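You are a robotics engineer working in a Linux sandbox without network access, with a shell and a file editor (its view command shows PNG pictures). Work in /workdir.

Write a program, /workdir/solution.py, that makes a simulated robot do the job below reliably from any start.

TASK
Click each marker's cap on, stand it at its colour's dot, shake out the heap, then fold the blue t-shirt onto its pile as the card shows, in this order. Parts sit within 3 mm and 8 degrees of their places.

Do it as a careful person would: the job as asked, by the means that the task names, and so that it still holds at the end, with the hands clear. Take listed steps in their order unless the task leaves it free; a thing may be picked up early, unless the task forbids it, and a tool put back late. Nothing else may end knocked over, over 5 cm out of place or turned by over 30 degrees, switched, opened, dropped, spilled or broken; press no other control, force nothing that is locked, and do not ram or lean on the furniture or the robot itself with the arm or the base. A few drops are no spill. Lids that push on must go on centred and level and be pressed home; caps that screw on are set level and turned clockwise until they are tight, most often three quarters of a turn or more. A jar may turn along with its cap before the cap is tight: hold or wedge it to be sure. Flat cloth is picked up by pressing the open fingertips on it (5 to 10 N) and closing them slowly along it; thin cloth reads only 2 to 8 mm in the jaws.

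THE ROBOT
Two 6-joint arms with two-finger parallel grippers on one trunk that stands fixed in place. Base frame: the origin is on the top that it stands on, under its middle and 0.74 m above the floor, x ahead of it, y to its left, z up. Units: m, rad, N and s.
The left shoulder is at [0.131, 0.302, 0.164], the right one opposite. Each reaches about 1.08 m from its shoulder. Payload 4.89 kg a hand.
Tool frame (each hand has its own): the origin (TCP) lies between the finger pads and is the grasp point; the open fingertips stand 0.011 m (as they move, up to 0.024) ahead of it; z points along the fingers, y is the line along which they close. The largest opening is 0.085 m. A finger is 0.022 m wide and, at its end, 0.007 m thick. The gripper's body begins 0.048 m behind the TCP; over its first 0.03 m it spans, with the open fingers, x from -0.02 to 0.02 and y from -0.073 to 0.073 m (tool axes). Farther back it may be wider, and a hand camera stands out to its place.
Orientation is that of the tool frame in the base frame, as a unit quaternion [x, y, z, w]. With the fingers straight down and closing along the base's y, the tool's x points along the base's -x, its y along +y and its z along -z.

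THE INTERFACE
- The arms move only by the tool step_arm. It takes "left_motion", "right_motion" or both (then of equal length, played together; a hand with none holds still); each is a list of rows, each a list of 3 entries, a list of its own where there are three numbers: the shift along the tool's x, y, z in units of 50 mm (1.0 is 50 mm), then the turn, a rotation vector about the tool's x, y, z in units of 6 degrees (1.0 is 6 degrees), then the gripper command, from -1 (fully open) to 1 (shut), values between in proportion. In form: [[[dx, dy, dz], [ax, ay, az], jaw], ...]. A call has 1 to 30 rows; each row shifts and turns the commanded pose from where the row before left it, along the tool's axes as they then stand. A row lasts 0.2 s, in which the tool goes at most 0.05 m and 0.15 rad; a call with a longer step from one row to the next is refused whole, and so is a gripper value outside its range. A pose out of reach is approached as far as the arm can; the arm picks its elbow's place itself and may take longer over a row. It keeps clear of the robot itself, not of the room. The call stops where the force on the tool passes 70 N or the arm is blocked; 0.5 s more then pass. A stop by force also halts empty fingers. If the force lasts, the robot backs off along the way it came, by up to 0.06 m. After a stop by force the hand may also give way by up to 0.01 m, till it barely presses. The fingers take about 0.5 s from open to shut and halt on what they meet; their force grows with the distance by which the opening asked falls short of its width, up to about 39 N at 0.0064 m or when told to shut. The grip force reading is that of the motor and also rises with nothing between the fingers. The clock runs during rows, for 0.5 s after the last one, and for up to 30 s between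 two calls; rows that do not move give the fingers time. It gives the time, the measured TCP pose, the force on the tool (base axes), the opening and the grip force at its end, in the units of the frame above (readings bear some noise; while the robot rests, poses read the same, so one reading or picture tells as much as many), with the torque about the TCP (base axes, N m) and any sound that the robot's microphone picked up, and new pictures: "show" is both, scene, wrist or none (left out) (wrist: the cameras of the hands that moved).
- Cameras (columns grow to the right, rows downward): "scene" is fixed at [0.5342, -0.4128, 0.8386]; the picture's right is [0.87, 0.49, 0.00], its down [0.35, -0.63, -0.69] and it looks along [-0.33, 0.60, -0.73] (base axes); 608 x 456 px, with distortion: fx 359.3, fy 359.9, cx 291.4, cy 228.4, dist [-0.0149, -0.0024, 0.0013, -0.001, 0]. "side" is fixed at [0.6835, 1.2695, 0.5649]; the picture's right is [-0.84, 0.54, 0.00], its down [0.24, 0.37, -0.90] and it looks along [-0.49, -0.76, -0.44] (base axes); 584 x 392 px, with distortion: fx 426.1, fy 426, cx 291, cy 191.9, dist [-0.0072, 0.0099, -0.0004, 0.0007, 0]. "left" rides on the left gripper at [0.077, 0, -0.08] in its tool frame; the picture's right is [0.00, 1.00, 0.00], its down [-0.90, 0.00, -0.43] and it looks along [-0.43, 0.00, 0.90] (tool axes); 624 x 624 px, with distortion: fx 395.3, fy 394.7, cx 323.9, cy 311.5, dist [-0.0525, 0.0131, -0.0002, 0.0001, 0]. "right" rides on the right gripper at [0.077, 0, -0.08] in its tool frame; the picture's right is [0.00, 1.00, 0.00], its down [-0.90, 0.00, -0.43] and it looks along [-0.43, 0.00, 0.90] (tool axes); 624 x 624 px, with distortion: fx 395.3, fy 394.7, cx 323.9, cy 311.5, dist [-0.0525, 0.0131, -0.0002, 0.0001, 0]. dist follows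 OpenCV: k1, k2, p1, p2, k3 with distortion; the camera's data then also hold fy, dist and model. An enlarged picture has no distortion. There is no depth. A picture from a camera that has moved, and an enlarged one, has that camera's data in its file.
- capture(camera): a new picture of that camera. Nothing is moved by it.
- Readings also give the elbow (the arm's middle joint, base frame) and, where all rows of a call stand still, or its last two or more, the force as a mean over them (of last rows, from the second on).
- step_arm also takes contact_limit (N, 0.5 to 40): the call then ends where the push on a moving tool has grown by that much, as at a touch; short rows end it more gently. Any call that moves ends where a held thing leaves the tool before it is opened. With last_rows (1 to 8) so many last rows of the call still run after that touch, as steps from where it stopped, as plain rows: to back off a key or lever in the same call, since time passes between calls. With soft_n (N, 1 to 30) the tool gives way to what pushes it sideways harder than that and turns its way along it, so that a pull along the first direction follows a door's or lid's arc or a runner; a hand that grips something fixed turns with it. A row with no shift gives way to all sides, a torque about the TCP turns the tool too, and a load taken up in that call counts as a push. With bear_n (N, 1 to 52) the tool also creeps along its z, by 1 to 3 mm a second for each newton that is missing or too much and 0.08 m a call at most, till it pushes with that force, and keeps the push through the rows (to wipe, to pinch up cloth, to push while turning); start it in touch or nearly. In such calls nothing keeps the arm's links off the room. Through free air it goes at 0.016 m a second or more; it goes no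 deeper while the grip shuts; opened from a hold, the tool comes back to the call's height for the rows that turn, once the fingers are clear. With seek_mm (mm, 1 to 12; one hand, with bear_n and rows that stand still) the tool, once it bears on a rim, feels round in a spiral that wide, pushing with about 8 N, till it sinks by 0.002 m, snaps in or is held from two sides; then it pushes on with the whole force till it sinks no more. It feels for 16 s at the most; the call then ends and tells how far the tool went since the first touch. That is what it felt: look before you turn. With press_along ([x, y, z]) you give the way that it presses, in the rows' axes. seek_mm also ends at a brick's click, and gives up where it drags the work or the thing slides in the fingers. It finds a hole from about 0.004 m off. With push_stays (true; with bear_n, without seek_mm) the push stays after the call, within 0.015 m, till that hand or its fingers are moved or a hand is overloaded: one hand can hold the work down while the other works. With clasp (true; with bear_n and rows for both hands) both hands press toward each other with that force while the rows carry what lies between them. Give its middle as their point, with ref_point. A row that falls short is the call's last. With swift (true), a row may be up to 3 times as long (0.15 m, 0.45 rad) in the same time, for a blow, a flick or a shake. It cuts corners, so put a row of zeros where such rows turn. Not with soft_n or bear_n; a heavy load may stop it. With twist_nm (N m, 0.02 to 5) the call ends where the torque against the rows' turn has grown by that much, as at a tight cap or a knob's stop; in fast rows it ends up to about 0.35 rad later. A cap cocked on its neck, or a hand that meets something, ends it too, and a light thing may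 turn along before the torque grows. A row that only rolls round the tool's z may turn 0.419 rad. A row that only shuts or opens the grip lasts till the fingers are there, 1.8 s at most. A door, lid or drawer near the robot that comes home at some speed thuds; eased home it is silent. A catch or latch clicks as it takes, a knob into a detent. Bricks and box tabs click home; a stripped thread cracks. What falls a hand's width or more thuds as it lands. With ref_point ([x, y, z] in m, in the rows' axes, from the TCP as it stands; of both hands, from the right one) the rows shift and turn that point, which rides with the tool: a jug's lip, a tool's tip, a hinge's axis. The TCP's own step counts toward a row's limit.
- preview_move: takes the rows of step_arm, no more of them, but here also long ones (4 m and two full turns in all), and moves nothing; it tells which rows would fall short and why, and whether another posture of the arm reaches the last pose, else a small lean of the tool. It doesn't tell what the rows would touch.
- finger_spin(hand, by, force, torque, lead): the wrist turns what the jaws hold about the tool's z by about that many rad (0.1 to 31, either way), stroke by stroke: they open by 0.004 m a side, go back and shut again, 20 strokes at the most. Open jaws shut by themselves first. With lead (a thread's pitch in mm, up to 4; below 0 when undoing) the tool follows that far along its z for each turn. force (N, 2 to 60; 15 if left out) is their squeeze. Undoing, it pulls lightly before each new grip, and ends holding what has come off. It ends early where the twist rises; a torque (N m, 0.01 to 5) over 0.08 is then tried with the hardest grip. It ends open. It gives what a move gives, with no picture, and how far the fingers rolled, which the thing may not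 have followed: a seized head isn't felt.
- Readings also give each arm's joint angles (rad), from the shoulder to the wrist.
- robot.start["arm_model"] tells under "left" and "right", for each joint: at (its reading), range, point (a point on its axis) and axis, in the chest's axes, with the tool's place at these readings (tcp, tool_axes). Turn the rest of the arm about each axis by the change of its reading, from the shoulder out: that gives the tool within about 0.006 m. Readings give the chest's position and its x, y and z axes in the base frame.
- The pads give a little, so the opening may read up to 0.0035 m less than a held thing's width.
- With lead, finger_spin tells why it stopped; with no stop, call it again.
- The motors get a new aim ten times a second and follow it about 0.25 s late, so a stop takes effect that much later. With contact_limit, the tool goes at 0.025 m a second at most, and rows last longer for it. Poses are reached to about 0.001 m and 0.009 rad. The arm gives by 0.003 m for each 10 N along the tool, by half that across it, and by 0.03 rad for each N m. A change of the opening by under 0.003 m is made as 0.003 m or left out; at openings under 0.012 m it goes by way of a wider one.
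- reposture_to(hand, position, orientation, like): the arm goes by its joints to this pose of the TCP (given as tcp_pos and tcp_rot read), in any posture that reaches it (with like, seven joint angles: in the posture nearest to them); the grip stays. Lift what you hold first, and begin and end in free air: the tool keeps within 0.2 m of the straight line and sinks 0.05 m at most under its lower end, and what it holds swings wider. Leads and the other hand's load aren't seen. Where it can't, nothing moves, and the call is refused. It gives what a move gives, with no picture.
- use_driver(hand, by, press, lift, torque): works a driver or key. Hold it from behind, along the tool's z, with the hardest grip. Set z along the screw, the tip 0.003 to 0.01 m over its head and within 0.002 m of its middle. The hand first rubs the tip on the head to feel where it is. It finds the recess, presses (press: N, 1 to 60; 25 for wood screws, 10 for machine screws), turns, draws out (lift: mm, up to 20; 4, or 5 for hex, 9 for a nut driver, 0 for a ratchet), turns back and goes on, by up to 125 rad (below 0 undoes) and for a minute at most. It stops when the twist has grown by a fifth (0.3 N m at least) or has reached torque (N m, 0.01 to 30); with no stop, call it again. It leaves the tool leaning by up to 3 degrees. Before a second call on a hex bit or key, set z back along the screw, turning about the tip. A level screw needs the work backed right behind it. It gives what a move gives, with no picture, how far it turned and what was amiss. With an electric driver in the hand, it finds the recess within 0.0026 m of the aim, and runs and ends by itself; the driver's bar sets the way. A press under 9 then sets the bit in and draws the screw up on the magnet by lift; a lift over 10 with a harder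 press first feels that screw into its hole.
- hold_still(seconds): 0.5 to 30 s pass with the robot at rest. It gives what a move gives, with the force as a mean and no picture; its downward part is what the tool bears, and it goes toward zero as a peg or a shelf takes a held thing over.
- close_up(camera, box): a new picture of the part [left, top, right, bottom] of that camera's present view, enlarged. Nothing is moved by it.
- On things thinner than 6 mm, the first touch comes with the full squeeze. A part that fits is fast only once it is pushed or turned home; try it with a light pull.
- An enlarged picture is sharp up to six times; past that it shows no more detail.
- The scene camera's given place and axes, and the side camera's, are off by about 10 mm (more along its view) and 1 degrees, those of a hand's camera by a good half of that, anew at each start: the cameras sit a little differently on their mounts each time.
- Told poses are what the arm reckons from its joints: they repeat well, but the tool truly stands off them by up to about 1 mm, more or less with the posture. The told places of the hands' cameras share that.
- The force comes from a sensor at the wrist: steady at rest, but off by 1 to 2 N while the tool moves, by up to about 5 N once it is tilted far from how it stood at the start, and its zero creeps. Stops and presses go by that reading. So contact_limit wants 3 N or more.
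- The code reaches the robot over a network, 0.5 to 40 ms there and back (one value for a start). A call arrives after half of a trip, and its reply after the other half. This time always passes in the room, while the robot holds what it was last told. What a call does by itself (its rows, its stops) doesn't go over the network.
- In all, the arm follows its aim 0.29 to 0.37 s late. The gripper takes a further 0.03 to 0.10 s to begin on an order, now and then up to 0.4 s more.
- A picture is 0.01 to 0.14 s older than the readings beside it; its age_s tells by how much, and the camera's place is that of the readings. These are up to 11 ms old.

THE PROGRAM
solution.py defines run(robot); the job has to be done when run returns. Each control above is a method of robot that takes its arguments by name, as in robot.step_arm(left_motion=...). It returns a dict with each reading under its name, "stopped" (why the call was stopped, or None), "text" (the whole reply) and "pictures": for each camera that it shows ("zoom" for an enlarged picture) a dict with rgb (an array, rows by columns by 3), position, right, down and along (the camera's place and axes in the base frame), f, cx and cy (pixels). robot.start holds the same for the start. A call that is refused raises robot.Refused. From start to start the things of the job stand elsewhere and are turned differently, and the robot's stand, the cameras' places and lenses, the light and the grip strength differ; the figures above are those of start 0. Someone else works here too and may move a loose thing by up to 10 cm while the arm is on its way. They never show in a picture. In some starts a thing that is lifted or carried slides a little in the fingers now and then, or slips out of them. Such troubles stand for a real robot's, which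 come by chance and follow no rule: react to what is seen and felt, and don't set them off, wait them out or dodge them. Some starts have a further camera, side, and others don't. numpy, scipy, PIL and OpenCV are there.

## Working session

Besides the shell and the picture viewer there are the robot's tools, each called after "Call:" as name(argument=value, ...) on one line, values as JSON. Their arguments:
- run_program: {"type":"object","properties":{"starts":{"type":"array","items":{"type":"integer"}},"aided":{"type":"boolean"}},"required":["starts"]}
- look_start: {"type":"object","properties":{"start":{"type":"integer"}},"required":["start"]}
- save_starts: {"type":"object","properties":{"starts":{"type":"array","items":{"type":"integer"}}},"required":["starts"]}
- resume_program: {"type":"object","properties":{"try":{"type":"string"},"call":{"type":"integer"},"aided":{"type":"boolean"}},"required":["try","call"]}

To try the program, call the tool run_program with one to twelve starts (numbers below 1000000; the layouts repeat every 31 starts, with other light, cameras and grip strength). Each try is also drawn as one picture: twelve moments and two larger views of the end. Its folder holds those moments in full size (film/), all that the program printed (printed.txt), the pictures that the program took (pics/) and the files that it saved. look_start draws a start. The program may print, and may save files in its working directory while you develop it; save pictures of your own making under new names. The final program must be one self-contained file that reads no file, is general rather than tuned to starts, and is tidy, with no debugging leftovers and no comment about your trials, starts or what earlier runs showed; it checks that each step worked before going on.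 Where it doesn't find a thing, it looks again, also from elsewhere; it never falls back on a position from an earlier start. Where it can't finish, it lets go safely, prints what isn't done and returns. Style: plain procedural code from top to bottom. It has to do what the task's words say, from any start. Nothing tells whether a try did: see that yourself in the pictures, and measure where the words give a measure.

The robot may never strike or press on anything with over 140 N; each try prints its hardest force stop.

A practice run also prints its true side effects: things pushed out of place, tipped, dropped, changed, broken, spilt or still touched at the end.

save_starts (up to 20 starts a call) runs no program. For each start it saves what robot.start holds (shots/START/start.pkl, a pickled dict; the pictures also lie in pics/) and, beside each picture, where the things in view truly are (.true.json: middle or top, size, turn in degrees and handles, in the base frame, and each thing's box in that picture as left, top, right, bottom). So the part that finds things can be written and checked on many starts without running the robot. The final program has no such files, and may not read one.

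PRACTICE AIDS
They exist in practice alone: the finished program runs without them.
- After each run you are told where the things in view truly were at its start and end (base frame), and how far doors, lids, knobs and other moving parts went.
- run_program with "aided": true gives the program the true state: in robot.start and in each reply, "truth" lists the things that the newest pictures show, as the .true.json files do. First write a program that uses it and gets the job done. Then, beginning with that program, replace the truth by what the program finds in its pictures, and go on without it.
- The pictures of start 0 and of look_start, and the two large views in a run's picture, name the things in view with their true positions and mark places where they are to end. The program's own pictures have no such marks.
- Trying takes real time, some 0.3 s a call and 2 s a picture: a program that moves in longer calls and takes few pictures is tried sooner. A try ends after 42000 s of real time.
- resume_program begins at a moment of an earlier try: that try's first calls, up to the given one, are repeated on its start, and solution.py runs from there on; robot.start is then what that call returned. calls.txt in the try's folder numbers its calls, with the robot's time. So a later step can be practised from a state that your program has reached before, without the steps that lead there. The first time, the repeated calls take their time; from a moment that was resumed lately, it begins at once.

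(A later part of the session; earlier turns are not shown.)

```bash
cd /workdir && cat src/see.py; cat lgm.py; cat tm.py; cat drym.py
```

```text
CELL = 0.002
CORNER, CELLS = np.array([-0.3, -0.35]), (500, 800)
HALF_SHIRT = np.array([(0, 0), (0, 0.17), (0.28, 0.175), (0.268, 0.21), (0.359, 0.274), (0.438, 0.152), (0.473, 0.074), (0.486, 0.06), (0.476, 0)])


def hidden_in(v, pile):
    """Where in the picture the robot, or the pile, hides what lies on the table."""
    hidden = np.zeros(v["rgb"].shape[:2], np.uint8)
    for hand, side in zip(HANDS, (-1, 1)):
        foot = np.array([at(ARM_BASE * side, z) * [side, 1, 1] for z in (0.03, 0.1, 0.17)])
        for centres, radii in [(arm(hand, *pose(hand))[2], ARM_RADII), hand_balls(*pose(hand), opening(hand)), (foot, np.full(3, 0.072))]:
            for pixel, depth, radius in zip(project(v, centres), (centres - v["place"]) @ v["axes"][:, 2], radii):
                if depth > 1.5 * radius and np.abs(pixel).max() < 2000:
                    cv2.circle(hidden, pixel.astype(int).tolist(), int(6 + 1.12 * v["lens"][0, 0] * radius / depth), 1, -1)
    corners = np.array(list(itertools.product(*(boxes()[4] + [[-0.012], [0.012]]).T)))
    if pile and ((corners - v["place"]) @ v["axes"][:, 2]).min() > 0.02:
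        cv2.fillConvexPoly(hidden, cv2.convexHull(project(v, corners).astype(np.int32)), 1)
    return hidden


def glance(hand, pile=True):
    v = snap(hand)
    return dict(v, hidden=hidden_in(v, pile))


def is_blue(rgb):
    a, b = chroma(cv2.GaussianBlur(rgb, (0, 0), 0.8))
    return (b > 0.10) & (b - a > 0.28) & (a < 0.02) & (rgb.max(-1) > 20)


def cloth_map(views, z, limits=(-np.inf, np.inf)):
    """The shirt as seen from above at the level z, within limits in y: which cells are seen, and how far each lies outside its outline."""
    grid = np.dstack([*(CORNER[:, None, None] + CELL * np.indices(CELLS)), np.full(CELLS, z)])
    rgb, seen = np.zeros((*CELLS, 3), np.uint8), np.zeros(CELLS, bool)
    for v in views:
        new = warp(v, grid, 255 - 255 * v["hidden"]) == 255
        rgb[new & ~seen], seen = warp(v, grid)[new & ~seen], seen | new
    distance, nearest = ndimage.distance_transform_edt(~seen, return_indices=True)
    blue = is_blue(rgb[tuple(nearest)]) & (distance < 0.03 / CELL) & (limits[0] < grid[..., 1]) & (grid[..., 1] < limits[1])
    labels, count = ndimage.label(ndimage.binary_opening(ndimage.binary_fill_holes(ndimage.binary_closing(blue, iterations=2))))
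    areas = ndimage.sum(seen, labels, range(1, count + 1)) * CELL ** 2
    if not count or areas.max() < 0.004:
        return None
    body = labels == 1 + areas.argmax()
    outside = np.where(body, 0.5 - ndimage.distance_transform_edt(body), ndimage.distance_transform_edt(~body) - 0.5) * CELL
    return {"rgb": rgb, "seen": seen, "body": body & seen, "outside": outside, "points": CORNER + CELL * np.argwhere(body & seen)}


def read(m, layer, points):
    return ndimage.map_coordinates(m[layer].astype(np.float32, copy=False), ((np.asarray(points)[..., :2] - CORNER) / CELL).T, order=1, mode="nearest")


def on_shirt(lie, u, w, z=0.0):
    """The point that lies u up from the middle of the hem and w to its right, for a shirt that lies at (x, y, angle)."""
    return at(lie, z) + np.multiply.outer(u, flat(lie[2])) + np.multiply.outer(w, flat(lie[2] - math.pi / 2))


def in_shirt(lie, points):
    offset = np.asarray(points)[..., :2] - lie[:2]
    return offset @ flat(lie[2])[:2], offset @ flat(lie[2] - math.pi / 2)[:2]


def outline(sides):
    """Points (u, w) along these sides of the flat shirt, a centimetre apart, and the way out from each."""
    legs = [(np.linspace(a, b, math.ceil(np.linalg.norm(b - a) / 0.01), endpoint=False), unit((b - a)[::-1] * [-1, 1])) for a, b in zip(HALF_SHIRT, HALF_SHIRT[1:])]
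    edge, out = np.vstack([points for points, _ in legs]), np.vstack([np.tile(way, (len(points), 1)) for points, way in legs])
    return np.vstack([edge * [1, s] for s in sides]), np.vstack([out * [1, s] for s in sides])


def refine(m, lie, edge):
    """The lie near this one at which the edge best follows the shirt's outline, and the misses at those of its points that are seen."""
    seen = read(m, "seen", on_shirt(lie, *edge.T)) > 0.5
    fit = least_squares(lambda x: read(m, "outside", on_shirt(x, *edge[seen].T)), lie, x_scale=[1, 1, 4], diff_step=1e-3, loss="cauchy", f_scale=0.005, max_nfev=30)
    return fit.x, np.where(seen, read(m, "outside", on_shirt(fit.x, *edge.T)), np.nan)


def match(m, edge, out):
    """The lie, anywhere and at any angle, at which the edge best follows the shirt's outline, and its misses."""
    low, high = ((m["points"].min(0) - 0.05 - CORNER) / CELL).astype(int).clip(0), ((m["points"].max(0) + 0.05 - CORNER) / CELL).astype(int)
    signs = np.where(m["body"], 1.0, -1.0 * m["seen"])[low[0]:high[0]:2, low[1]:high[1]:2].astype(np.float32)
    middle, best = edge.mean(0), (-np.inf,)
    for angle in np.arange(0, 360, 5) * DEG:
        kernel = np.zeros((181, 181), np.float32)
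        for offset in (-0.03, -0.016, -0.006, 0.006, 0.016):
            cells = np.round(on_shirt((0, 0, angle), *(edge - middle + offset * out).T)[:, :2] / (2 * CELL)).astype(int) + 90
            np.add.at(kernel, tuple(cells.T), 1 if offset < 0 else -1.5)
        scores = cv2.filter2D(np.pad(signs, 1, constant_values=-1), -1, kernel, borderType=cv2.BORDER_REPLICATE)[1:-1, 1:-1]
        place = CORNER + CELL * (low + 2 * np.array(np.unravel_index(scores.argmax(), scores.shape)))
        best = max(best, (scores.max(), np.r_[on_shirt((*place, angle), *-middle)[:2], angle]), key=lambda b: b[0])
    return refine(m, best[1], edge)


def agreement(misses, within):
    """The share of an edge that lies so near the outline, where unseen points count half."""
    unseen = np.isnan(misses)
    return ((np.abs(misses[~unseen]) < within).sum() + 0.5 * unseen.sum()) / len(misses)


def side_piece(side):
    edge, out = outline([side])
    part = (np.abs(edge[:, 1]) > 0.1) & (edge[:, 0] > 0.02)
    return edge[part], out[part]


def find_print(m):
    """The middle of the yellow and red print on the shirt's front; None if it doesn't show."""
    a, b = chroma(m["rgb"])
    cells = np.argwhere(m["body"] & (m["outside"] < -0.008) & (b - a < np.median((b - a)[m["body"]]) - 0.7))
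    return CORNER + CELL * cells.mean(0) if len(cells) * CELL ** 2 > 0.0004 else None


def relief(views, grid):
    """The cloth's height over a millimetre grid: the level at which the views agree best on its grain."""
    grains, levels, scores = [], np.arange(0.02, 0.125, 0.001), []
    for v in views:
        light = np.log(v["rgb"].sum(-1, dtype=np.float32) + 20)
        grain = cv2.GaussianBlur(light, (0, 0), 0.8) - cv2.GaussianBlur(light, (0, 0), 3)
        grains.append(grain / np.sqrt(cv2.GaussianBlur(grain ** 2, (0, 0), 4) + 1e-6) * (1 - v["hidden"]))
    for z in levels:
        laid = np.array([warp(v, grid + z * Z, grain) for v, grain in zip(views, grains)])
        scores.append(cv2.GaussianBlur(laid.sum(0) ** 2 - (laid ** 2).sum(0), (0, 0), 5))
    return ndimage.median_filter(levels[np.argmax(scores, axis=0)], 11)


def find_collar(m, lie):
    """The lie near this one at which the shirt's neck follows the outline, and how well it does."""
    edge, out = outline([1, -1])
    neck = np.abs(edge[:, 1]) < 0.085
    edge, neck = edge[neck & (edge[:, 0] > 0.4)], on_shirt(lie, 0.476, 0)
    best = (np.inf,)
    for angle in lie[2] + np.arange(-14, 15, 2) * DEG:
        origins = on_shirt((*neck[:2], angle), *np.meshgrid(np.arange(-0.06, 0.061, 0.003) - 0.476, np.arange(-0.04, 0.041, 0.003))).reshape(-1, 1, 3)
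        misses = read(m, "outside", (origins + on_shirt((0, 0, angle), *edge.T)).reshape(-1, 3)).reshape(len(origins), -1)
        scores = np.minimum(np.abs(misses), 0.01).mean(1) + 0.002 * (angle - lie[2]) ** 2
        best = min(best, (scores.min(), np.r_[origins[scores.argmin(), 0, :2], angle]), key=lambda b: b[0])
    return best[1], best[0]
import glob,re,sys
for r in sys.argv[1:]:
  for d in sorted(glob.glob(f'runs/{r}*')):
    out=[]
    for l in open(d+'/log.txt').read().splitlines():
        if m:=re.match(r'survey (\d+)',l): out.append(f"\n  SV{m[1]}")
        elif m:=re.match(r'pick (\w)\w+ (\w)\w+ (\w+) moved \[(.*?)\] z \[(.*?)\] x .*\] ([\d.]+) ([\d.]+)',l):
            mv=sum(float(x)**2 for x in m[4].split())**.5*1e3
            out.append(f"{m[1].upper()}:{m[2]}-{m[3]}"+("(len)" if float(m[6])>0.04 else "")+(f"~{mv:.0f}" if mv>3 else ""))
        elif m:=re.match(r'\[lifted\].*w([\d.]+) \|.*w([\d.]+)',l): out[-1]+=f"={float(m[1 if out[-1][0]=='L' else 2])*1e3:.1f}"
        elif m:=re.match(r'mouth (\w)',l): out.append('m'+m[1])
        elif m:=re.match(r'short by (\S+)',l): out.append(f"s{float(m[1])*1e3:.0f}")
        elif m:=re.match(r'heard (.*) (-?\d+) (\S+)$',l): out.append(f"{m[1]}{m[2]}N/{float(m[3])*1e3:.0f}")
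        elif m:=re.match(r'laid .*\[.* (\S+)\s*\]$',l): out.append(f"laid{float(m[1])*1e3:.0f};")
        elif m:=re.match(r'(sunk|touch) \[(.*?)\]',l): out.append(m[1]+','.join(f"{float(x)*1e3:.0f}" for x in m[2].split() if abs(float(x))>0.0015))
        elif m:=re.match(r'stands (\w)\w+ (\S+)',l): out.append(f"{float(m[2]):.1f};")
        elif m:=re.match(r'drag ',l): out.append("DRAG")
        elif m:=re.match(r'block \[(.*?)\]',l): out.append("blk"+','.join(f"{float(x):.0f}" for x in m[1].split()))
        elif re.match('STUCK|CRASH|RESULT',l): out.append('!'+re.sub(r"'|; the commanded pose is now the measured one|a move was stopped: |STUCK ","",l)[:170]+'!')
    print('==',d[5:],' '.join(out))
import pickle,glob,sys,os
exec(''.join(open('src/'+f).read() for f in ['base.py','kin.py','cam.py','rods.py','markers.py','cloth.py']))
np.set_printoptions(precision=3,suppress=True,linewidth=200)
from fake import Fake
begin(Fake(0,globals()))
def setpose(h,p,R): S['last']=dict(S['last'],**{h+'_tcp_pos':list(p),h+'_tcp_rot':Rot.from_matrix(R).as_quat().tolist()})
def load(f):
    d=pickle.load(open(f,'rb')); S['shift']=d['shift']; S['table']=np.array([[-0.33, -0.63], [0.52, 0.80]]) + d['shift'][:2]; S['mount']=d['mount']
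    for h in HANDS: setpose(h,*d['poses'][h])
    return d
def sheet(ims,W,n=312,out='tmp/a.png'):
    L=[]
    for im,t in ims:
        im=cv2.resize(np.ascontiguousarray(im[:,:,::-1]),(n,n),interpolation=cv2.INTER_AREA); cv2.putText(im,t,(3,12),0,0.42,(0,255,255),1); L.append(im)
    L+=[np.zeros_like(L[0])]*(-len(L)%W)
    cv2.imwrite(out,np.vstack([np.hstack(L[i:i+W]) for i in range(0,len(L),W)]))
import sys, os, numpy as np, traceback, time, math
from fake import Fake
np.set_printoptions(precision=3,suppress=True,linewidth=200)
AX={(8,'purple'):(0.03,1,0),(25,'purple'):(-0.844,0.536,0),(21,'purple'):(0.867,-0.499,0),(9,'yellow'):(0,1,0),(5,'purple'):(1,0.1,0),(15,'purple'):(1,0,0),(16,'purple'):(1,-0.1,0),(23,'purple'):(1,0,0),(26,'purple'):(1,0,0)}
def patch(G,f,seed):
    S=G['S']; T={t['name']:t for t in f.start['truth']}; rng=np.random.default_rng(seed)
    sh=np.round((np.array(T["red marker"]["centre"]) - [0.34, -0.121, 0.017]) / 0.05) * 0.05
    world={}
    for k,c in enumerate(G['COLOURS']):
        world[c,'marker']=dict(colour=c,kind='marker',length=0.1,level=True,miss=0,centre=np.array(T[c+' marker']['centre'])-[0,0.016,0],axis=G['Y'].copy())
        t=T.get(c+' marker cap')
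        a=-G['Z'] if t['tilt']==0 else G['unit'](AX[seed%31,c]) if (seed%31,c) in AX else G['flat'](rng.uniform(0,6.28))
        world[c,'cap']=dict(colour=c,kind='cap',length=0.042,miss=0,level=t['tilt'] in (0,90,91),centre=np.array(t['centre']),axis=a)
    def setup():
        S['dots']={c:np.array([0.1475,0.048+0.04*k,0.049])+sh for k,c in enumerate(G['COLOURS'])}
        G['place_room'](G['dots_middle']())
        G['park']('left'); G['park']('right')
    def find(views,colours):
        world.update(S['rods'])
        return {k:r for k,r in world.items() if k[0] in colours and (k[1]=='capped' or (k[0],'capped') not in world)}
    def block(): S['block moved']=G['at'](G['dots_middle']()-[0.1475,0.108,0]-S['shift'],0)
    drag=G['drag_out']
    def drag2(rod):
        drag(rod); p,R=G['pose']('right'); tip=G['tip_of']('right')+0.045*R[:,2]
        world[rod['colour'],rod['kind']]=dict(rod,centre=G['at'](rod['centre']+0.07*G['unit'](G['at'](tip-rod['centre'],0)),rod['centre'][2]))
    G.update(set_up_cameras=setup,find_rods=find,refit=lambda v,rod: rod,mouth_side=lambda cap: rng.choice([1,-1]),find_block=block,find_dots=lambda v:{},drag_out=drag2)
    G['tinted']=lambda rgb,c: np.ones(len(rgb))
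    step=f.step_arm
    f.step_arm=lambda **k: dict(step(**k),heard='snap')
if __name__=='__main__':
  for n in sys.argv[1:]:
    os.environ['START']=n
    G={}
    exec(open('solution.py').read(),G)
    f=Fake(int(n)%31,G); patch(G,f,int(n))
    print('!! start',n); t=time.time()
    try: G['run'](f)
    except Exception as e: print('!!',repr(e),[l.split('line')[1] for l in traceback.format_exc().splitlines() if 'File' in l][1:])
    print('!! time',f.r['time'],round(time.time()-t))
```

```bash
cd /workdir && python lgm.py 071 | cut -c1-900
```

```text
== 071_start14 
  SV4 R:p-cap=18.8 mn L:p-marker=18.8 s2 snap19N/1 laid-2; R:g-cap=18.8 ma L:g-marker=18.8 s0 snap17N/0 laid-1; R:y-cap=18.4 ma L:y-marker=18.8 s-0 snap23N/-1 laid-2; R:r-cap=18.8 laid-1; R:r-cap=18.8 ma L:r-marker=18.8 s-0 snap13N/-1 laid-1; R:p-capped~4=18.8 sunk35 1.0; R:g-capped=18.8 sunk36 1.0; R:y-capped=18.8 sunk34 1.0; R:r-capped=18.8 sunk34 1.0; 1.0; 1.0; 1.0; 1.0; !RESULT [] 448.5!
== 071_start15 
  SV4 R:r-cap=0.0 !a cap or marker isnt in the fingers [click_cap, pick, check_hold] 60.9! 
  SV4 blk-0,0,-0,0 R:r-cap=18.3 ma L:r-marker=18.9 s9 s36 !the red cap doesnt click on [click_cap] 180.5! laid3; laid-2; 
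  SV4 blk0,-0,0,-0 R:y-cap=18.9 ma L:y-marker=18.9 s36 s28 !the yellow cap doesnt click on [click_cap] 305.4! laid3; laid-1; 
  SV4 blk0,-0,0,-0 R:y-cap=18.9 ma L:y-marker=18.9 s1 snap20N/-0 laid-1; R:g-cap(len)=42.0 laid-1; R:g-cap=18.9 mn L:g-marker=18.9 s1 snap14N/0 laid-0; DRAG !the right arm finds no free way [add_view, travel] 543.9! !the right arm finds no free way [add_view, travel] 543.9! !there is no room to look [add_view, lookout] 566.8! 
  SV7 R:p-cap=18.9 laid-1; R:p-cap=18.3 ma L:p-marker=18.9 s-1 snap20N/-1 laid-0; R:r-cap=18.3 ma L:r-marker=18.9 s-1 snap24N/-2 laid-1; R:p-capped~3=18.9 sunk35 1.0; R:g-capped~4=18.9 sunk36 1.0; R:y-capped=18.9 sunk34 1.0; !a cap or marker is no longer where it was [stand, pick] 844.0! 
  SV4 blk0,0,-0,0 R:r-capped=18.9 sunk31 1.0; 1.0; 1.0; 1.0; 1.0; !RESULT [] 904.0!
== 071_start16 
  SV4 R:g-cap=18.9 ma L:g-marker=18.9 s-1 snap15N/-1 laid-1; R:r-cap=18.1 ma L:r-marker=18.9 s1 snap20N/-1 laid-2; R:y-cap=18.9 laid-1; R:y-cap=18.9 mn L:y-marker=18.9 s0 snap22N/-1 laid-1; DRAG 
  SV4 R:p-cap(len)~4=42.9 laid-2; R:p-cap=18.9 mn L:p-marker=18.9 s-0 snap21N/-1 laid-1; R:p-capped~4=18.9 sunk35 1.0; R:g-capped~4=18.9 sunk35 1.0; R:y-capped=18.9 sunk33 1.0; R:r-capped=18.9 sunk34 1.0; 1.0; 1.0; 1.0; 1.0; !RESULT [] 500.4!
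== 071_start21 
  SV4 R:g-cap=18.8 mn L:g-marker=18.8 s2 snap19N/0 laid-1; R:r-cap=18.4 mn L:r-marker=18.8 s15 s31 !the red cap doesnt click on [click_cap] 171.1! laid-1; laid-2; 
  SV4 blk0,-0,0,0 R:r-cap=18.0 mn L:r-marker=18.8 s16 s32 !the red cap doesnt click on [click_cap] 281.3! laid-2; laid-2; 
  SV4 blk-0,-0,-0,0 R:y-cap=18.4 mn L:y-marker=18.8 s1 snap27N/-0 laid-1; R:p-cap=18.8 laid5; R:p-cap~5=18.8 mn L:p-marker=18.8 s2 snap20N/1 laid-2; R:r-marker=18.8 laid-2; R:r-marker=18.8 laid-1; R:r-marker=18.8 laid-1; R:r-marker=18.8 laid-1; R:r-marker=18.8 laid-1; R:r-marker=18.8 laid-1; R:r-marker=18.8 laid-1; R:r-marker=18.8 laid-1; R:r-marker=18.8 laid-1; R:r-marker=18.8 laid-1; R:r-marker=18.8 laid-1; R:r-marker=18.8 laid-1; R:r-marker=18.8 laid-1; R:r-marker=18.8 laid-1; R:r-marker=18.8 laid-1; R:r-marker=18.8 laid-1; R:r-marker=18.8 laid-1; R:r-marker=18.8 laid-1; R:r-marker=18.8 laid-1; R:r-marker=18.8 laid-1; R:r-marker=18.8 laid-1; R:r-marker=18.8 laid-1; R:r-marker=18.8 laid-1; R:r-marker=18.8 laid-1; R:r-marker=18.8 laid-1; R:r-marker=18.8 laid-1; R:r-marker=18.8 laid-1; R:r-marker=18.8 laid-1; R:r-marker=18.8 laid-2; R:r-marker=18.8 laid-1; R:r-marker=18.8 laid-1; R:r-mar
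== 071_start23 
  SV4 R:r-cap=18.8 mn L:r-marker=18.8 s-0 snap22N/-1 laid-1; R:g-cap(len)=42.4 laid-2; R:g-cap=18.4 mn L:g-marker=18.8 s1 snap15N/0 laid-2; R:y-cap(len)~3=42.0 laid-2; R:y-cap~4=18.4 mn !stopped in row 3 (right hand): the held thing left the tool [click_cap, step_aside, travel, play] 249.5! 
  SV4 blk0,-0,0,-0 R:y-cap=18.4 ma L:y-marker=19.2 s1 snap26N/-0 laid-2; R:p-cap(len)~4=43.6 laid-2; R:p-cap~3=18.8 ma L:p-marker=19.2 s18 s27 !the purple cap doesnt click on [click_cap] 422.5! laid-1; laid-2; 
  SV4 blk-0,-0,-0,0 R:p-cap=18.4 mn L:p-marker=18.0 s-0 snap19N/-1 laid-1; blk1,1,0,1 DRAG 
  SV4 R:p-capped=18.8 sunk32 1.0; R:g-capped~3=18.8 sunk34 1.0; R:y-capped=18.8 sunk33 1.0; R:r-capped=18.8 sunk34 1.0; blk-0,-1,-0,-0 1.0; 1.0; 1.0; 1.0; !RESULT [] 735.1!
== 071_start25 
  SV4 R:g-cap=18.7 mn L:g-marker=18.7 s32 s-1 snap16N/-1 laid-0; R:r-cap=18.4 ma L:r-marker=18.7 s-1 snap17N/-2 laid-1; R:y-cap=18.4 ma L:y-marker=18.7 s-0 snap27N/-1 laid-2; DRAG 
  SV4 DRAG 
  SV4 !the purple cap cant be reached [click_cap, move_into_the_open, drag_out] 321.4! 
  SV4 blk0,0,0,0 !the purple cap cant be reached [click_cap, move_into_the_open, drag_out] 353.6! 
  SV4 blk-0,-0,-0,-0 !the purple cap cant be reached [click_cap, move_into_the_open, drag_out] 387.2! 
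  SV4 blk0,0,0,0 !the purple cap cant be reached [click_cap, move_into_the_open, drag_out] 418.4! 
  SV4 blk0,-0,0,-0 !the purple cap cant be reached [click_cap, move_into_the_open, drag_out] 449.5! 
  SV4 blk-0,0,-0,0 !the purple cap cant be reached [click_cap, move_into_the_open, drag_out] 481.4! 
  SV4 blk-0,-0,-0,-0 !a cap or marker is no longer where it was [stand, pick] 518.1! 
  SV4 blk0,-0,0,-0 R:g-capped~4=18.7 sunk35 1.0; R:y-capped=18.7 sunk33 1.0; R:r-capped=18.7 sunk34 1.0; 1.0; 1.0; 1.0; 0.0; 0.0; 0.0; !RESULT [purple] 639.8!
== 071_start28 
  SV4 R:r-cap=18.8 mn L:r-marker=18.8 s-2 snap19N/-1 laid-1; R:g-cap(len)=42.0 laid-2; R:g-cap=18.4 ma L:g-marker=18.8 s-1 snap15N/-1 laid-1; R:y-cap(len)=41.6 laid-2; R:y-cap=18.0 mn L:y-marker=18.8 s0 snap18N/-1 laid-1; !a cap or marker is no longer where it was [click_cap, move_into_the_open, pick] 294.0! 
  SV4 blk-0,0,-0,0 R:p-cap !the fingers met something on their way down [click_cap, move_into_the_open, pick] 340.0! 
  SV4 blk0,0,0,0 !a cap or marker is no longer where it was [click_cap, move_into_the_open, pick] 383.2! 
  SV4 blk-0,-0,0,-0 R:p-cap=18.8 laid4; R:p-cap~3=18.4 mn L:p-marker=18.8 s-1 snap19N/-2 laid-1; !a cap or marker is no longer where it was [stand, pick] 521.2! 
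  SV4 blk0,-0,0,-0 R:g-capped~4=18.8 sunk34 1.0; R:y-capped=18.8 sunk32 1.0; R:r-capped~4=18.8 sunk34 1.0; R:p-capped~4=18.8 sunk34 1.0; 1.0; 1.0; 1.0; 1.0; !RESULT [] 670.9!
== 071_start29 
  SV4 R:g-cap=18.8 mn L:g-marker=18.8 s-0 snap24N/-2 laid-1; R:y-marker=18.0 laid4; R:y-cap=18.3 mn L:y-marker=18.8 s-0 snap24N/-2 laid-0; R:r-cap=18.3 laid-2; R:r-marker=18.8 laid3; R:r-cap=18.8 mn L:r-marker~4=19.1 s1 snap23N/-0 laid-0; R:p-cap(len)=42.9 laid-2; !a cap or marker is no longer where it was [click_cap, move_into_the_open, pick] 344.6! 
  SV4 blk-0,0,-0,1 R:p-cap~4 !the fingers met something on their way down [click_cap, move_into_the_open, pick] 387.1! 
  SV4 blk0,-0,0,-0 R:p-cap=18.3 mn L:p-marker=18.8 s-2 snap15N/-2 laid-1; R:g-capped~4=18.8 sunk34 1.0; R:y-capped=18.8 sunk32 1.0; R:r-capped=18.8 sunk33 1.0; R:p-capped~3=18.8 sunk34 1.0; 1.0; 1.0; 1.0; 1.0; !RESULT [] 589.5!
== 071_start3 
  SV4 R:r-cap=18.8 mn L:r-marker=18.8 s-1 snap23N/-2 laid0; R:y-cap=18.0 ma L:y-marker=18.8 s0 snap17N/-2 laid-2; !a cap or marker is no longer where it was [click_cap, move_into_the_open, pick] 178.5! 
  SV4 blk-0,-0,-0,-0 R:g-cap=18.8 laid-0; R:g-cap=18.8 ma L:g-marker=18.8 s-3 snap12N/-4 laid-1; R:p-cap(len)=42.0 laid-1; R:p-cap=18.3 mn L:p-marker=18.8 !stopped in row 7 (right hand): the held thing left the tool [click_cap, push_together, travel, play] 358.2! laid-1; 
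  SV4 blk0,0,0,0 R:p-cap=18.3 ma L:p-marker=18.8 s-1 snap26N/-2 laid-1; blk-0,0,1,1 R:p-capped=18.8 !the right arm finds no free way [stand, travel] 487.4! laid3; 
  SV4 blk0,0,-0,0 R:g-capped=18.8 sunk35 1.0; R:y-capped=18.8 sunk33 1.0; R:r-capped=18.8 sunk35 1.0; R:p-capped=18.8 !the right arm finds no free way [stand, travel] 620.3! laid2; 
  SV4 blk-1,0,-0,0 R:p-capped=18.8 !the right arm finds no free way [stand, travel] 667.8! laid2; 
  SV4 blk-0,-0,-0,-0 R:p-capped=18.8 sunk32 1.0; blk-0,1,0,1 1.0; 1.0; 1.0; 1.0; !RESULT [] 756.1!
== 071_start5 
  SV4 R:g-cap=18.9 ma L:g-marker=18.9 s0 snap12N/-0 laid-1; R:r-cap=18.3 mn L:r-marker=18.9 s1 snap26N/1 laid-2; R:y-cap=18.3 ma L:y-marker=18.9 s2 snap25N/0 laid-2; DRAG 
  SV4 DRAG 
  SV4 R:p-cap=18.3 ma L:p-marker=18.9 s0 snap11N/-0 laid-1; R:p-capped=18.9 sunk35 1.0; !a cap or marker is no longer where it was [stand, pick] 418.3! 
  SV4 blk0,0,0,0 R:g-capped~4=18.9 sunk36 1.0; R:y-capped=18.9 sunk34 1.0; R:r-capped=18.9 sunk35 1.0; 1.0; 1.0; 1.0; 1.0; !RESULT [] 536.1!
== 071_start8 
  SV4 R:g-cap=18.9 ma L:g-marker=19.1 s-0 snap16N/-1 laid-1; R:r-cap=18.4 ma L:r-marker=18.9 s-2 snap22N/-2 laid-0; R:y-cap=18.9 mn L:y-marker=18.9 s3 snap22N/1 laid-1; DRAG 
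  SV4 DRAG 
  SV4 R:p-cap(len)=42.1 laid-0; R:p-cap=18.4 mn L:p-marker=18.9 s2 snap24N/-0 laid-2; blk1,1,1,1 R:p-capped~3=18.9 sunk35 1.0; R:g-capped~4=18.9 sunk36 1.0; R:y-capped=18.9 sunk34 1.0; R:r-capped=18.9 sunk34 1.0; blk1,-0,0,-0 1.0; 1.0; 1.0; 1.0; !RESULT [] 535.6!
== 071_start9 
  SV4 R:g-cap=18.4 mn L:g-marker=18.8 s1 snap17N/1 laid-1; R:r-cap=18.4 mn L:r-marker=18.8 s-0 snap28N/-1 laid-1; R:p-cap=18.4 laid-1; R:p-cap=18.4 mn L:p-marker=18.8 s32 s9 snap27N/-2 laid-1; L:y-cap=18.4 laid-1; R:y-cap=18.8 mn L:y-marker=18.8 s-1 snap26N/-1 laid-1; blk0,1,-0,1 R:p-capped~3=18.8 sunk34 1.0; R:g-capped~4=18.8 sunk36 1.0; R:y-capped=18.8 sunk33 1.0; R:r-capped~3=18.8 sunk34 1.0; blk1,-0,2,-0 1.0; 1.0; 1.0; 1.0; !RESULT [] 540.6!
```

```bash
cd /workdir && for s in 25 5 8 15 16 23; do echo "=== $s"; grep -E "^drag|dragged|'purple', 'cap'|^survey|capped'" runs/071_start$s/log.txt | cut -c1-220 | head -20; done
```

```text
=== 25
survey 4 
   ('purple', 'cap') [ 0.155 -0.339  0.009] [-0.853  0.521  0.   ] 0.0004 True
drag ('purple', 'cap') 0.0531372800704695 [-0.166 -0.621 -0.766] [ 0.966 -0.259  0.   ] [ 0.853 -0.521 -0.   ]
[dragged] t=269.4 wall=295 | l [0.357, 0.579, 0.091] F[-0.6, -0.1, -0.9] w0.0331 | r [0.219, -0.384, 0.031] F[-1.6, -2.0, 1.1] w0.0000
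survey 4 
   ('red', 'capped') [ 0.339 -0.219  0.018] [-0.013  1.     0.   ] 0.0005 True 
   ('yellow', 'capped') [ 0.45  -0.217  0.018] [-0.004  1.     0.   ] 0.0006 True 
   ('green', 'capped') [ 0.28  -0.218  0.018] [-0.015  1.     0.   ] 0.0008 True 
   ('purple', 'cap') [ 0.152 -0.338  0.009] [-0.874  0.485  0.   ] 0.0004 True
drag ('purple', 'cap') 0.051322005492659056 [-0.663 -0.383 -0.643] [-0.5    0.866  0.   ] [ 0.874 -0.485 -0.   ]
[dragged] t=304.2 wall=330 | l [0.339, 0.721, 0.32] F[-0.2, -0.9, -0.7] w0.0331 | r [0.216, -0.377, 0.03] F[-2.1, 0.2, 1.9] w0.0000
survey 4 
   ('red', 'capped') [ 0.339 -0.219  0.018] [-0.013  1.     0.   ] 0.0005 True 
   ('yellow', 'capped') [ 0.45  -0.217  0.018] [-0.003  1.     0.   ] 0.0006 True 
   ('green', 'capped') [ 0.28  -0.218  0.018] [-0.015  1.     0.   ] 0.0008 True 
   ('purple', 'cap') [ 0.13  -0.366  0.009] [-0.772  0.636  0.   ] 0.0005 True
survey 4 
   ('red', 'capped') [ 0.339 -0.219  0.018] [-0.009  1.     0.   ] 0.0005 True 
   ('yellow', 'capped') [ 0.45  -0.217  0.018] [-0.003  1.     0.   ] 0.0006 True 
   ('green', 'capped') [ 0.281 -0.217  0.018] [-0.009  1.     0.   ] 0.0009 True 
=== 5
survey 4 
   ('purple', 'cap') [ 0.121 -0.235  0.009] [0.928 0.372 0.   ] 0.0004 True
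drag ('purple', 'cap') 0.05151499070197095 [-0.129 -0.483 -0.866] [ 0.966 -0.259  0.   ] [-0.928 -0.372 -0.   ]
[dragged] t=257.4 wall=284 | l [0.361, 0.58, 0.088] F[-1.1, 0.4, 0.2] w0.0332 | r [0.05, -0.26, 0.049] F[1.0, 0.9, 1.4] w0.0000
survey 4 
   ('red', 'capped') [ 0.342 -0.119  0.018] [0.011 1.    0.   ] 0.0006 True 
   ('yellow', 'capped') [ 0.451 -0.117  0.018] [0.011 1.    0.   ] 0.0007 True 
   ('green', 'capped') [ 0.287 -0.117  0.018] [-0.008  1.     0.   ] 0.0008 True 
   ('purple', 'cap') [ 0.121 -0.237  0.009] [0.922 0.388 0.   ] 0.0002 True
drag ('purple', 'cap') 0.05262163724643679 [ 0.455 -0.455 -0.766] [0.707 0.707 0.   ] [-0.922 -0.388 -0.   ]
[dragged] t=295.4 wall=323 | l [0.338, 0.72, 0.32] F[-0.8, 0.1, 0.4] w0.0332 | r [0.053, -0.271, 0.03] F[1.5, -0.4, -0.5] w0.0000
survey 4 
   ('red', 'capped') [ 0.342 -0.119  0.018] [0.006 1.    0.   ] 0.0005 True 
   ('yellow', 'capped') [ 0.451 -0.117  0.018] [0.01 1.   0.  ] 0.0006 True 
   ('green', 'capped') [ 0.286 -0.118  0.018] [-0.014  1.     0.   ] 0.0007 True 
   ('purple', 'cap') [ 0.107 -0.244  0.009] [0.92  0.393 0.   ] 0.0003 True
survey 4 
   ('red', 'capped') [ 0.342 -0.119  0.018] [0.007 1.    0.   ] 0.0005 True 
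   ('yellow', 'capped') [ 0.451 -0.117  0.018] [0.011 1.    0.   ] 0.0006 True 
   ('green', 'capped') [ 0.287 -0.118  0.018] [-0.009  1.     0.   ] 0.0007 True
=== 8
survey 4 
   ('purple', 'cap') [ 0.064 -0.046  0.009] [0.029 1.    0.   ] 0.0005 True
drag ('purple', 'cap') 0.04770581991684638 [-0.643  0.    -0.766] [0. 1. 0.] [-0.029 -1.    -0.   ]
[dragged] t=234.9 wall=270 | l [0.36, 0.58, 0.088] F[-0.2, -0.5, 0.0] w0.0331 | r [0.064, -0.124, 0.039] F[-1.0, 0.0, 2.3] w0.0000
survey 4 
   ('red', 'capped') [ 0.342 -0.019  0.018] [-0.019  1.     0.   ] 0.0006 True 
   ('yellow', 'capped') [ 0.452 -0.018  0.018] [-0.005  1.     0.   ] 0.0008 True 
   ('green', 'capped') [ 0.288 -0.018  0.018] [0.002 1.    0.   ] 0.0006 True 
   ('purple', 'cap') [ 0.058 -0.062  0.009] [-0.066  0.998  0.   ] 0.0005 True
drag ('purple', 'cap') 0.04809340547078303 [-0.643  0.    -0.766] [0. 1. 0.] [ 0.066 -0.998 -0.   ]
[dragged] t=269.2 wall=309 | l [0.339, 0.72, 0.32] F[0.1, -0.4, 0.2] w0.0331 | r [0.064, -0.14, 0.036] F[-0.4, -0.6, 1.8] w0.0000
survey 4 
   ('red', 'capped') [ 0.343 -0.019  0.018] [-0.009  1.     0.   ] 0.0007 True 
   ('yellow', 'capped') [ 0.452 -0.018  0.018] [-0.004  1.     0.   ] 0.0008 True 
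   ('green', 'capped') [ 0.288 -0.018  0.018] [0.012 1.    0.   ] 0.0007 True 
   ('purple', 'cap') [ 0.056 -0.082  0.009] [0.073 0.997 0.   ] 0.0004 True
=== 15
survey 4 
   ('purple', 'cap') [ 0.121 -0.236  0.009] [0.902 0.433 0.   ] 0.0006 True
survey 4 
   ('purple', 'cap') [ 0.12  -0.237  0.009] [0.905 0.426 0.   ] 0.0006 True
survey 4 
   ('purple', 'cap') [ 0.121 -0.236  0.009] [0.902 0.431 0.   ] 0.0007 True
survey 4 
   ('purple', 'cap') [ 0.121 -0.236  0.009] [0.911 0.413 0.   ] 0.0006 True
drag ('purple', 'cap') 0.05219996650460855 [ 0.455 -0.455 -0.766] [0.707 0.707 0.   ] [-0.911 -0.413 -0.   ]
[dragged] t=540.1 wall=602 | l [0.361, 0.58, 0.094] F[-0.2, 0.0, 0.0] w0.0333 | r [0.055, -0.272, 0.03] F[0.7, 1.0, -1.0] w0.0000
survey 7 
   ('yellow', 'capped') [ 0.341 -0.12   0.018] [0.014 1.    0.   ] 0.0006 True 
   ('green', 'capped') [ 0.286 -0.12   0.018] [0. 1. 0.] 0.0007 True 
   ('purple', 'cap') [ 0.133 -0.282  0.009] [0.917 0.398 0.   ] 0.0004 True
survey 4 
   ('red', 'capped') [ 0.183 -0.121  0.018] [-1.  0. -0.] 0.0006 True
=== 16
survey 4 
   ('purple', 'cap') [ 0.122 -0.236  0.009] [0.919 0.395 0.   ] 0.0006 True
drag ('purple', 'cap') 0.05189767422164344 [ 0.455 -0.455 -0.766] [0.707 0.707 0.   ] [-0.919 -0.395 -0.   ]
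[dragged] t=282.2 wall=301 | l [0.361, 0.58, 0.092] F[0.3, -0.8, 0.4] w0.0333 | r [0.052, -0.267, 0.034] F[-1.2, 0.5, -0.4] w0.0000
survey 4 
   ('red', 'capped') [ 0.342 -0.119  0.018] [-0.007  1.     0.   ] 0.0005 True 
   ('yellow', 'capped') [ 0.451 -0.119  0.018] [0.001 1.    0.   ] 0.0006 True 
   ('green', 'capped') [ 0.286 -0.118  0.018] [-0.006  1.     0.   ] 0.0006 True 
   ('purple', 'cap') [ 0.129 -0.239  0.009] [0.941 0.338 0.   ] 0.0004 True
=== 23
survey 4 
   ('purple', 'cap') [ 0.094 -0.131  0.009] [-1.    -0.013  0.   ] 0.0004 True
survey 4 
   ('red', 'capped') [ 0.341 -0.02   0.018] [-0.019  1.     0.   ] 0.0006 True 
   ('green', 'capped') [ 0.286 -0.019  0.018] [-0.01  1.    0.  ] 0.0006 True 
   ('purple', 'cap') [ 0.094 -0.131  0.009] [1.    0.009 0.   ] 0.0005 True
survey 4 
   ('red', 'capped') [ 0.341 -0.02   0.018] [-0.02  1.    0.  ] 0.0006 True 
   ('yellow', 'capped') [ 0.451 -0.018  0.018] [-0.001  1.     0.   ] 0.0005 True 
   ('green', 'capped') [ 0.286 -0.019  0.018] [-0.007  1.     0.   ] 0.0005 True 
   ('purple', 'cap') [ 0.146 -0.02   0.018] [-1.    -0.004  0.   ] 0.0004 True
drag ('purple', 'capped') 0.05121407726380312 [ 0.174  0.    -0.985] [ 0. -1.  0.] [-0.004 -1.    -0.   ]
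[dragged] t=575.2 wall=618 | l [-0.099, 0.9, 0.301] F[-0.1, -0.3, 0.0] w0.0852 | r [0.196, -0.03, 0.048] F[-0.6, 1.2, 3.1] w0.0000
survey 4 
   ('red', 'capped') [ 0.341 -0.02   0.018] [-0.023  1.     0.   ] 0.0005 True 
   ('yellow', 'capped') [ 0.452 -0.019  0.018] [-0.001  1.     0.   ] 0.0007 True 
   ('green', 'capped') [ 0.286 -0.018  0.018] [0. 1. 0.] 0.0005 True 
   ('purple', 'capped') [0.213 0.009 0.018] [0.068 0.998 0.   ] 0.0005 True
```

```bash
cd /workdir && sed -n 1,75p runs/071_start15/log.txt | cut -c1-230
```

```text
[survey] t=42.4 wall=67 | l [0.34, 0.72, 0.32] F[0.0, 0.2, -0.1] w0.0852 | r [0.252, -0.217, 0.17] F[0.8, -0.2, 1.7] w0.0852
   truth survey {'corners': [[0.167, 0.929, -0.034], [0.127, 1.06, -0.033], [-0.02, 0.993, -0.03], [0.0, 0.846, -0.036]], 'top_z': 0.088, 'own_corners': [[0.063, 0.875, -0.038], [0.043, 0.951, -0.039], [0.164, 0.974, -0.039], [-0.
survey 4 
   ('red', 'cap') [ 0.228 -0.108  0.018] [-1.    -0.016  0.   ] 0.0004 True 
   ('red', 'marker') [ 0.341 -0.137  0.017] [-0.003  1.     0.   ] 0.0007 True 
   ('yellow', 'marker') [ 0.45  -0.138  0.017] [-0.005  1.     0.   ] 0.0009 True 
   ('yellow', 'cap') [ 0.053 -0.104  0.009] [-0.839  0.544  0.   ] 0.0004 True 
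   ('green', 'cap') [ 0.216 -0.193  0.018] [-0.996  0.094  0.   ] 0.0004 True 
   ('green', 'marker') [ 0.286 -0.137  0.017] [-0.  1.  0.] 0.0006 True 
   ('purple', 'marker') [ 0.396 -0.137  0.017] [0.001 1.    0.   ] 0.0007 True 
   ('purple', 'cap') [ 0.121 -0.236  0.009] [0.902 0.433 0.   ] 0.0006 True
pick right red cap moved [-0. -0.  0.] z [ 0.242  0.091 -0.966] x [-0.97  -0.004 -0.244] 0.0345 55.0
[lifted] t=60.9 wall=92 | l [0.34, 0.72, 0.32] F[-0.2, 0.4, -0.3] w0.0852 | r [0.212, -0.114, 0.11] F[0.2, 0.5, -0.1] w0.0000
STUCK a cap or marker isn't in the fingers ['click_cap', 'pick', 'check_hold'] 60.9
[survey] t=79.2 wall=109 | l [0.34, 0.722, 0.319] F[-0.4, 0.3, -0.6] w0.0852 | r [0.257, -0.219, 0.201] F[0.0, -0.2, 1.0] w0.0852
   truth survey {'corners': [[0.167, 0.929, -0.034], [0.127, 1.06, -0.033], [-0.02, 0.993, -0.03], [0.0, 0.846, -0.036]], 'top_z': 0.088, 'own_corners': [[0.063, 0.875, -0.038], [0.043, 0.951, -0.039], [0.164, 0.974, -0.039], [-0.
survey 4 
   ('red', 'marker') [ 0.341 -0.137  0.017] [-0.003  1.     0.   ] 0.0006 True 
   ('red', 'cap') [ 0.164 -0.086  0.018] [-1.     0.022  0.   ] 0.0004 True 
   ('yellow', 'marker') [ 0.45  -0.137  0.017] [-0.002  1.     0.   ] 0.0009 True 
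   ('yellow', 'cap') [ 0.053 -0.103  0.009] [-0.836  0.549  0.   ] 0.0005 True 
   ('green', 'cap') [ 0.216 -0.193  0.018] [-0.996  0.093  0.   ] 0.0005 True 
   ('green', 'marker') [ 0.285 -0.138  0.017] [-0.001  1.     0.   ] 0.0006 True 
   ('purple', 'marker') [ 0.396 -0.137  0.017] [0.003 1.    0.   ] 0.0008 True 
   ('purple', 'cap') [ 0.12  -0.237  0.009] [0.905 0.426 0.   ] 0.0006 True
block [-0.235  0.167 -0.179  0.158] 0.000427748001064987
pick right red cap moved [-0.    -0.001  0.   ] z [ 0.  0. -1.] x [ 1.    -0.027  0.   ] 0.0345 101.0
[lifted] t=107.0 wall=130 | l [0.34, 0.722, 0.319] F[-0.6, 0.1, -0.3] w0.0852 | r [0.162, -0.087, 0.11] F[0.5, 0.2, 0.0] w0.0183
[mouth] t=107.0 wall=130 | l [0.34, 0.722, 0.319] F[-0.6, 0.1, -0.3] w0.0852 | r [0.162, -0.087, 0.11] F[0.5, 0.2, 0.0] w0.0183
   truth mouth {'corners': [[0.167, 0.929, -0.034], [0.127, 1.06, -0.033], [-0.02, 0.993, -0.03], [0.0, 0.846, -0.036]], 'top_z': 0.088, 'own_corners': [[0.063, 0.875, -0.038], [0.043, 0.951, -0.039], [0.164, 0.974, -0.039], [-0.0
mouth away
pick left red marker moved [0. 0. 0.] z [ 0.  0. -1.] x [-0.003  1.     0.   ] 0.0345 118.8
[lifted] t=124.7 wall=149 | l [0.341, -0.154, 0.109] F[-0.2, -0.1, 0.0] w0.0189 | r [0.4, -0.3, 0.088] F[0.4, -0.4, 0.4] w0.0183
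meeting 0.017466121024104796 [-0.5   -0.866  0.   ] [-0.61   0.358 -0.707] [ 0.611 -0.355 -0.707]
short by 0.0094
[no click] t=158.1 wall=188 | l [0.39, -0.048, 0.098] F[13.4, 30.2, 2.7] w0.0189 | r [0.335, -0.098, 0.093] F[-15.7, -28.1, -4.1] w0.0180
meeting 0.01787586083616622 [0.866 0.5   0.   ] [ 0.349 -0.615 -0.707] [-0.355  0.611 -0.707]
short by 0.0361
[no click] t=177.1 wall=208 | l [0.275, -0.134, 0.097] F[1.2, -0.7, -0.4] w0.0189 | r [0.395, -0.091, 0.096] F[2.0, 0.1, 2.0] w0.0180
STUCK the red cap doesn't click on ['click_cap'] 180.5
laid [ 0.15  -0.07   0.019] [1. 0. 0.] [ 0.    -0.     0.003]
laid [ 0.19  -0.12   0.019] [-1.  0.  0.] [ 0.    -0.001 -0.002]
[survey] t=228.8 wall=262 | l [0.341, 0.72, 0.32] F[0.4, 0.0, -0.3] w0.0333 | r [0.268, -0.207, 0.185] F[0.4, 0.2, 1.3] w0.0852
   truth survey {'corners': [[0.167, 0.929, -0.034], [0.127, 1.06, -0.033], [-0.02, 0.993, -0.03], [0.0, 0.846, -0.036]], 'top_z': 0.088, 'own_corners': [[0.063, 0.875, -0.038], [0.043, 0.951, -0.039], [0.164, 0.974, -0.039], [-0.
survey 4 
   ('red', 'cap') [ 0.163 -0.07   0.018] [-1.     0.008  0.   ] 0.0003 True 
   ('red', 'marker') [ 0.201 -0.122  0.017] [-1.    -0.007 -0.   ] 0.0005 True 
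   ('yellow', 'marker') [ 0.45  -0.137  0.017] [-0.003  1.     0.   ] 0.0008 True 
   ('yellow', 'cap') [ 0.054 -0.104  0.009] [-0.842  0.539  0.   ] 0.0004 True 
   ('green', 'cap') [ 0.216 -0.193  0.018] [-0.995  0.099  0.   ] 0.0005 True 
   ('green', 'marker') [ 0.286 -0.137  0.017] [0.004 1.    0.   ] 0.0007 True 
   ('purple', 'marker') [ 0.396 -0.137  0.017] [0.003 1.    0.   ] 0.0007 True 
   ('purple', 'cap') [ 0.121 -0.236  0.009] [0.902 0.431 0.   ] 0.0007 True
block [ 0.102 -0.092  0.08  -0.02 ] 0.0004761658739821095
pick right yellow cap moved [ 0. -0.  0.] z [-0.242  0.092 -0.966] x [ 0.8   -0.544 -0.252] 0.0345 250.1
[lifted] t=256.2 wall=285 | l [0.341, 0.72, 0.32] F[0.1, -0.1, -0.4] w0.0333 | r [0.069, -0.11, 0.101] F[0.4, 0.0, 0.2] w0.0189
[mouth] t=256.2 wall=285 | l [0.341, 0.72, 0.32] F[0.1, -0.1, -0.4] w0.0333 | r [0.069, -0.11, 0.101] F[0.4, 0.0, 0.2] w0.0189
   truth mouth {'corners': [[0.167, 0.929, -0.034], [0.127, 1.06, -0.033], [-0.02, 0.993, -0.03], [0.0, 0.846, -0.036]], 'top_z': 0.088, 'own_corners': [[0.063, 0.875, -0.038], [0.043, 0.951, -0.039], [0.164, 0.974, -0.039], [-0.0
mouth away
pick left yellow marker moved [0. 0. 0.] z [ 0.  0. -1.] x [-0.003  1.     0.   ] 0.0345 267.2
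[lifted] t=273.2 wall=304 | l [0.45, -0.155, 0.109] F[0.5, 0.1, -0.3] w0.0189 | r [0.4, -0.3, 0.09] F[0.9, -0.3, 0.6] w0.0183
meeting 0.023702963218625132 [0.866 0.5   0.   ] [ 0.355 -0.612 -0.707] [-0.563  0.464 -0.684]
short by 0.0358
[no click] t=282.5 wall=317 | l [0.274, -0.134, 0.097] F[1.7, -1.1, 0.0] w0.0189 | r [0.4, -0.09, 0.098] F[1.1, 0.4, 1.1] w0.0183
meeting 0.014052049385002575 [-0.866 -0.5    0.   ] [ 0.352 -0.613 -0.707] [-0.563  0.464 -0.684]
short by 0.0283
[no click] t=300.0 wall=341 | l [0.394, -0.065, 0.097] F[2.8, -0.8, -1.1] w0.0183 | r [0.308, -0.144, 0.098] F[0.3, -0.6, 1.6] w0.0183
STUCK the yellow cap doesn't click on ['click_cap'] 305.4
laid [ 0.45  -0.07   0.019] [ 0.707 -0.707  0.   ] [-0.     0.     0.003]
laid [ 0.23  -0.07   0.019] [-0.707  0.707  0.   ] [ 0.    -0.    -0.001]
[survey] t=347.0 wall=400 | l [0.34, 0.719, 0.321] F[0.1, 0.1, -0.5] w0.0327 | r [0.265, -0.2, 0.18] F[0.8, 0.1, 0.7] w0.0852
   truth survey {'corners': [[0.167, 0.929, -0.034], [0.127, 1.06, -0.033], [-0.02, 0.993, -0.03], [0.0, 0.846, -0.036]], 'top_z': 0.088, 'own_corners': [[0.063, 0.875, -0.038], [0.043, 0.951, -0.039], [0.164, 0.974, -0.039], [-0.
survey 4 
   ('red', 'cap') [ 0.163 -0.071  0.018] [-1.     0.003  0.   ] 0.0004 True 
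   ('red', 'marker') [ 0.201 -0.122  0.017] [-1.    -0.007 -0.   ] 0.0006 True 
```

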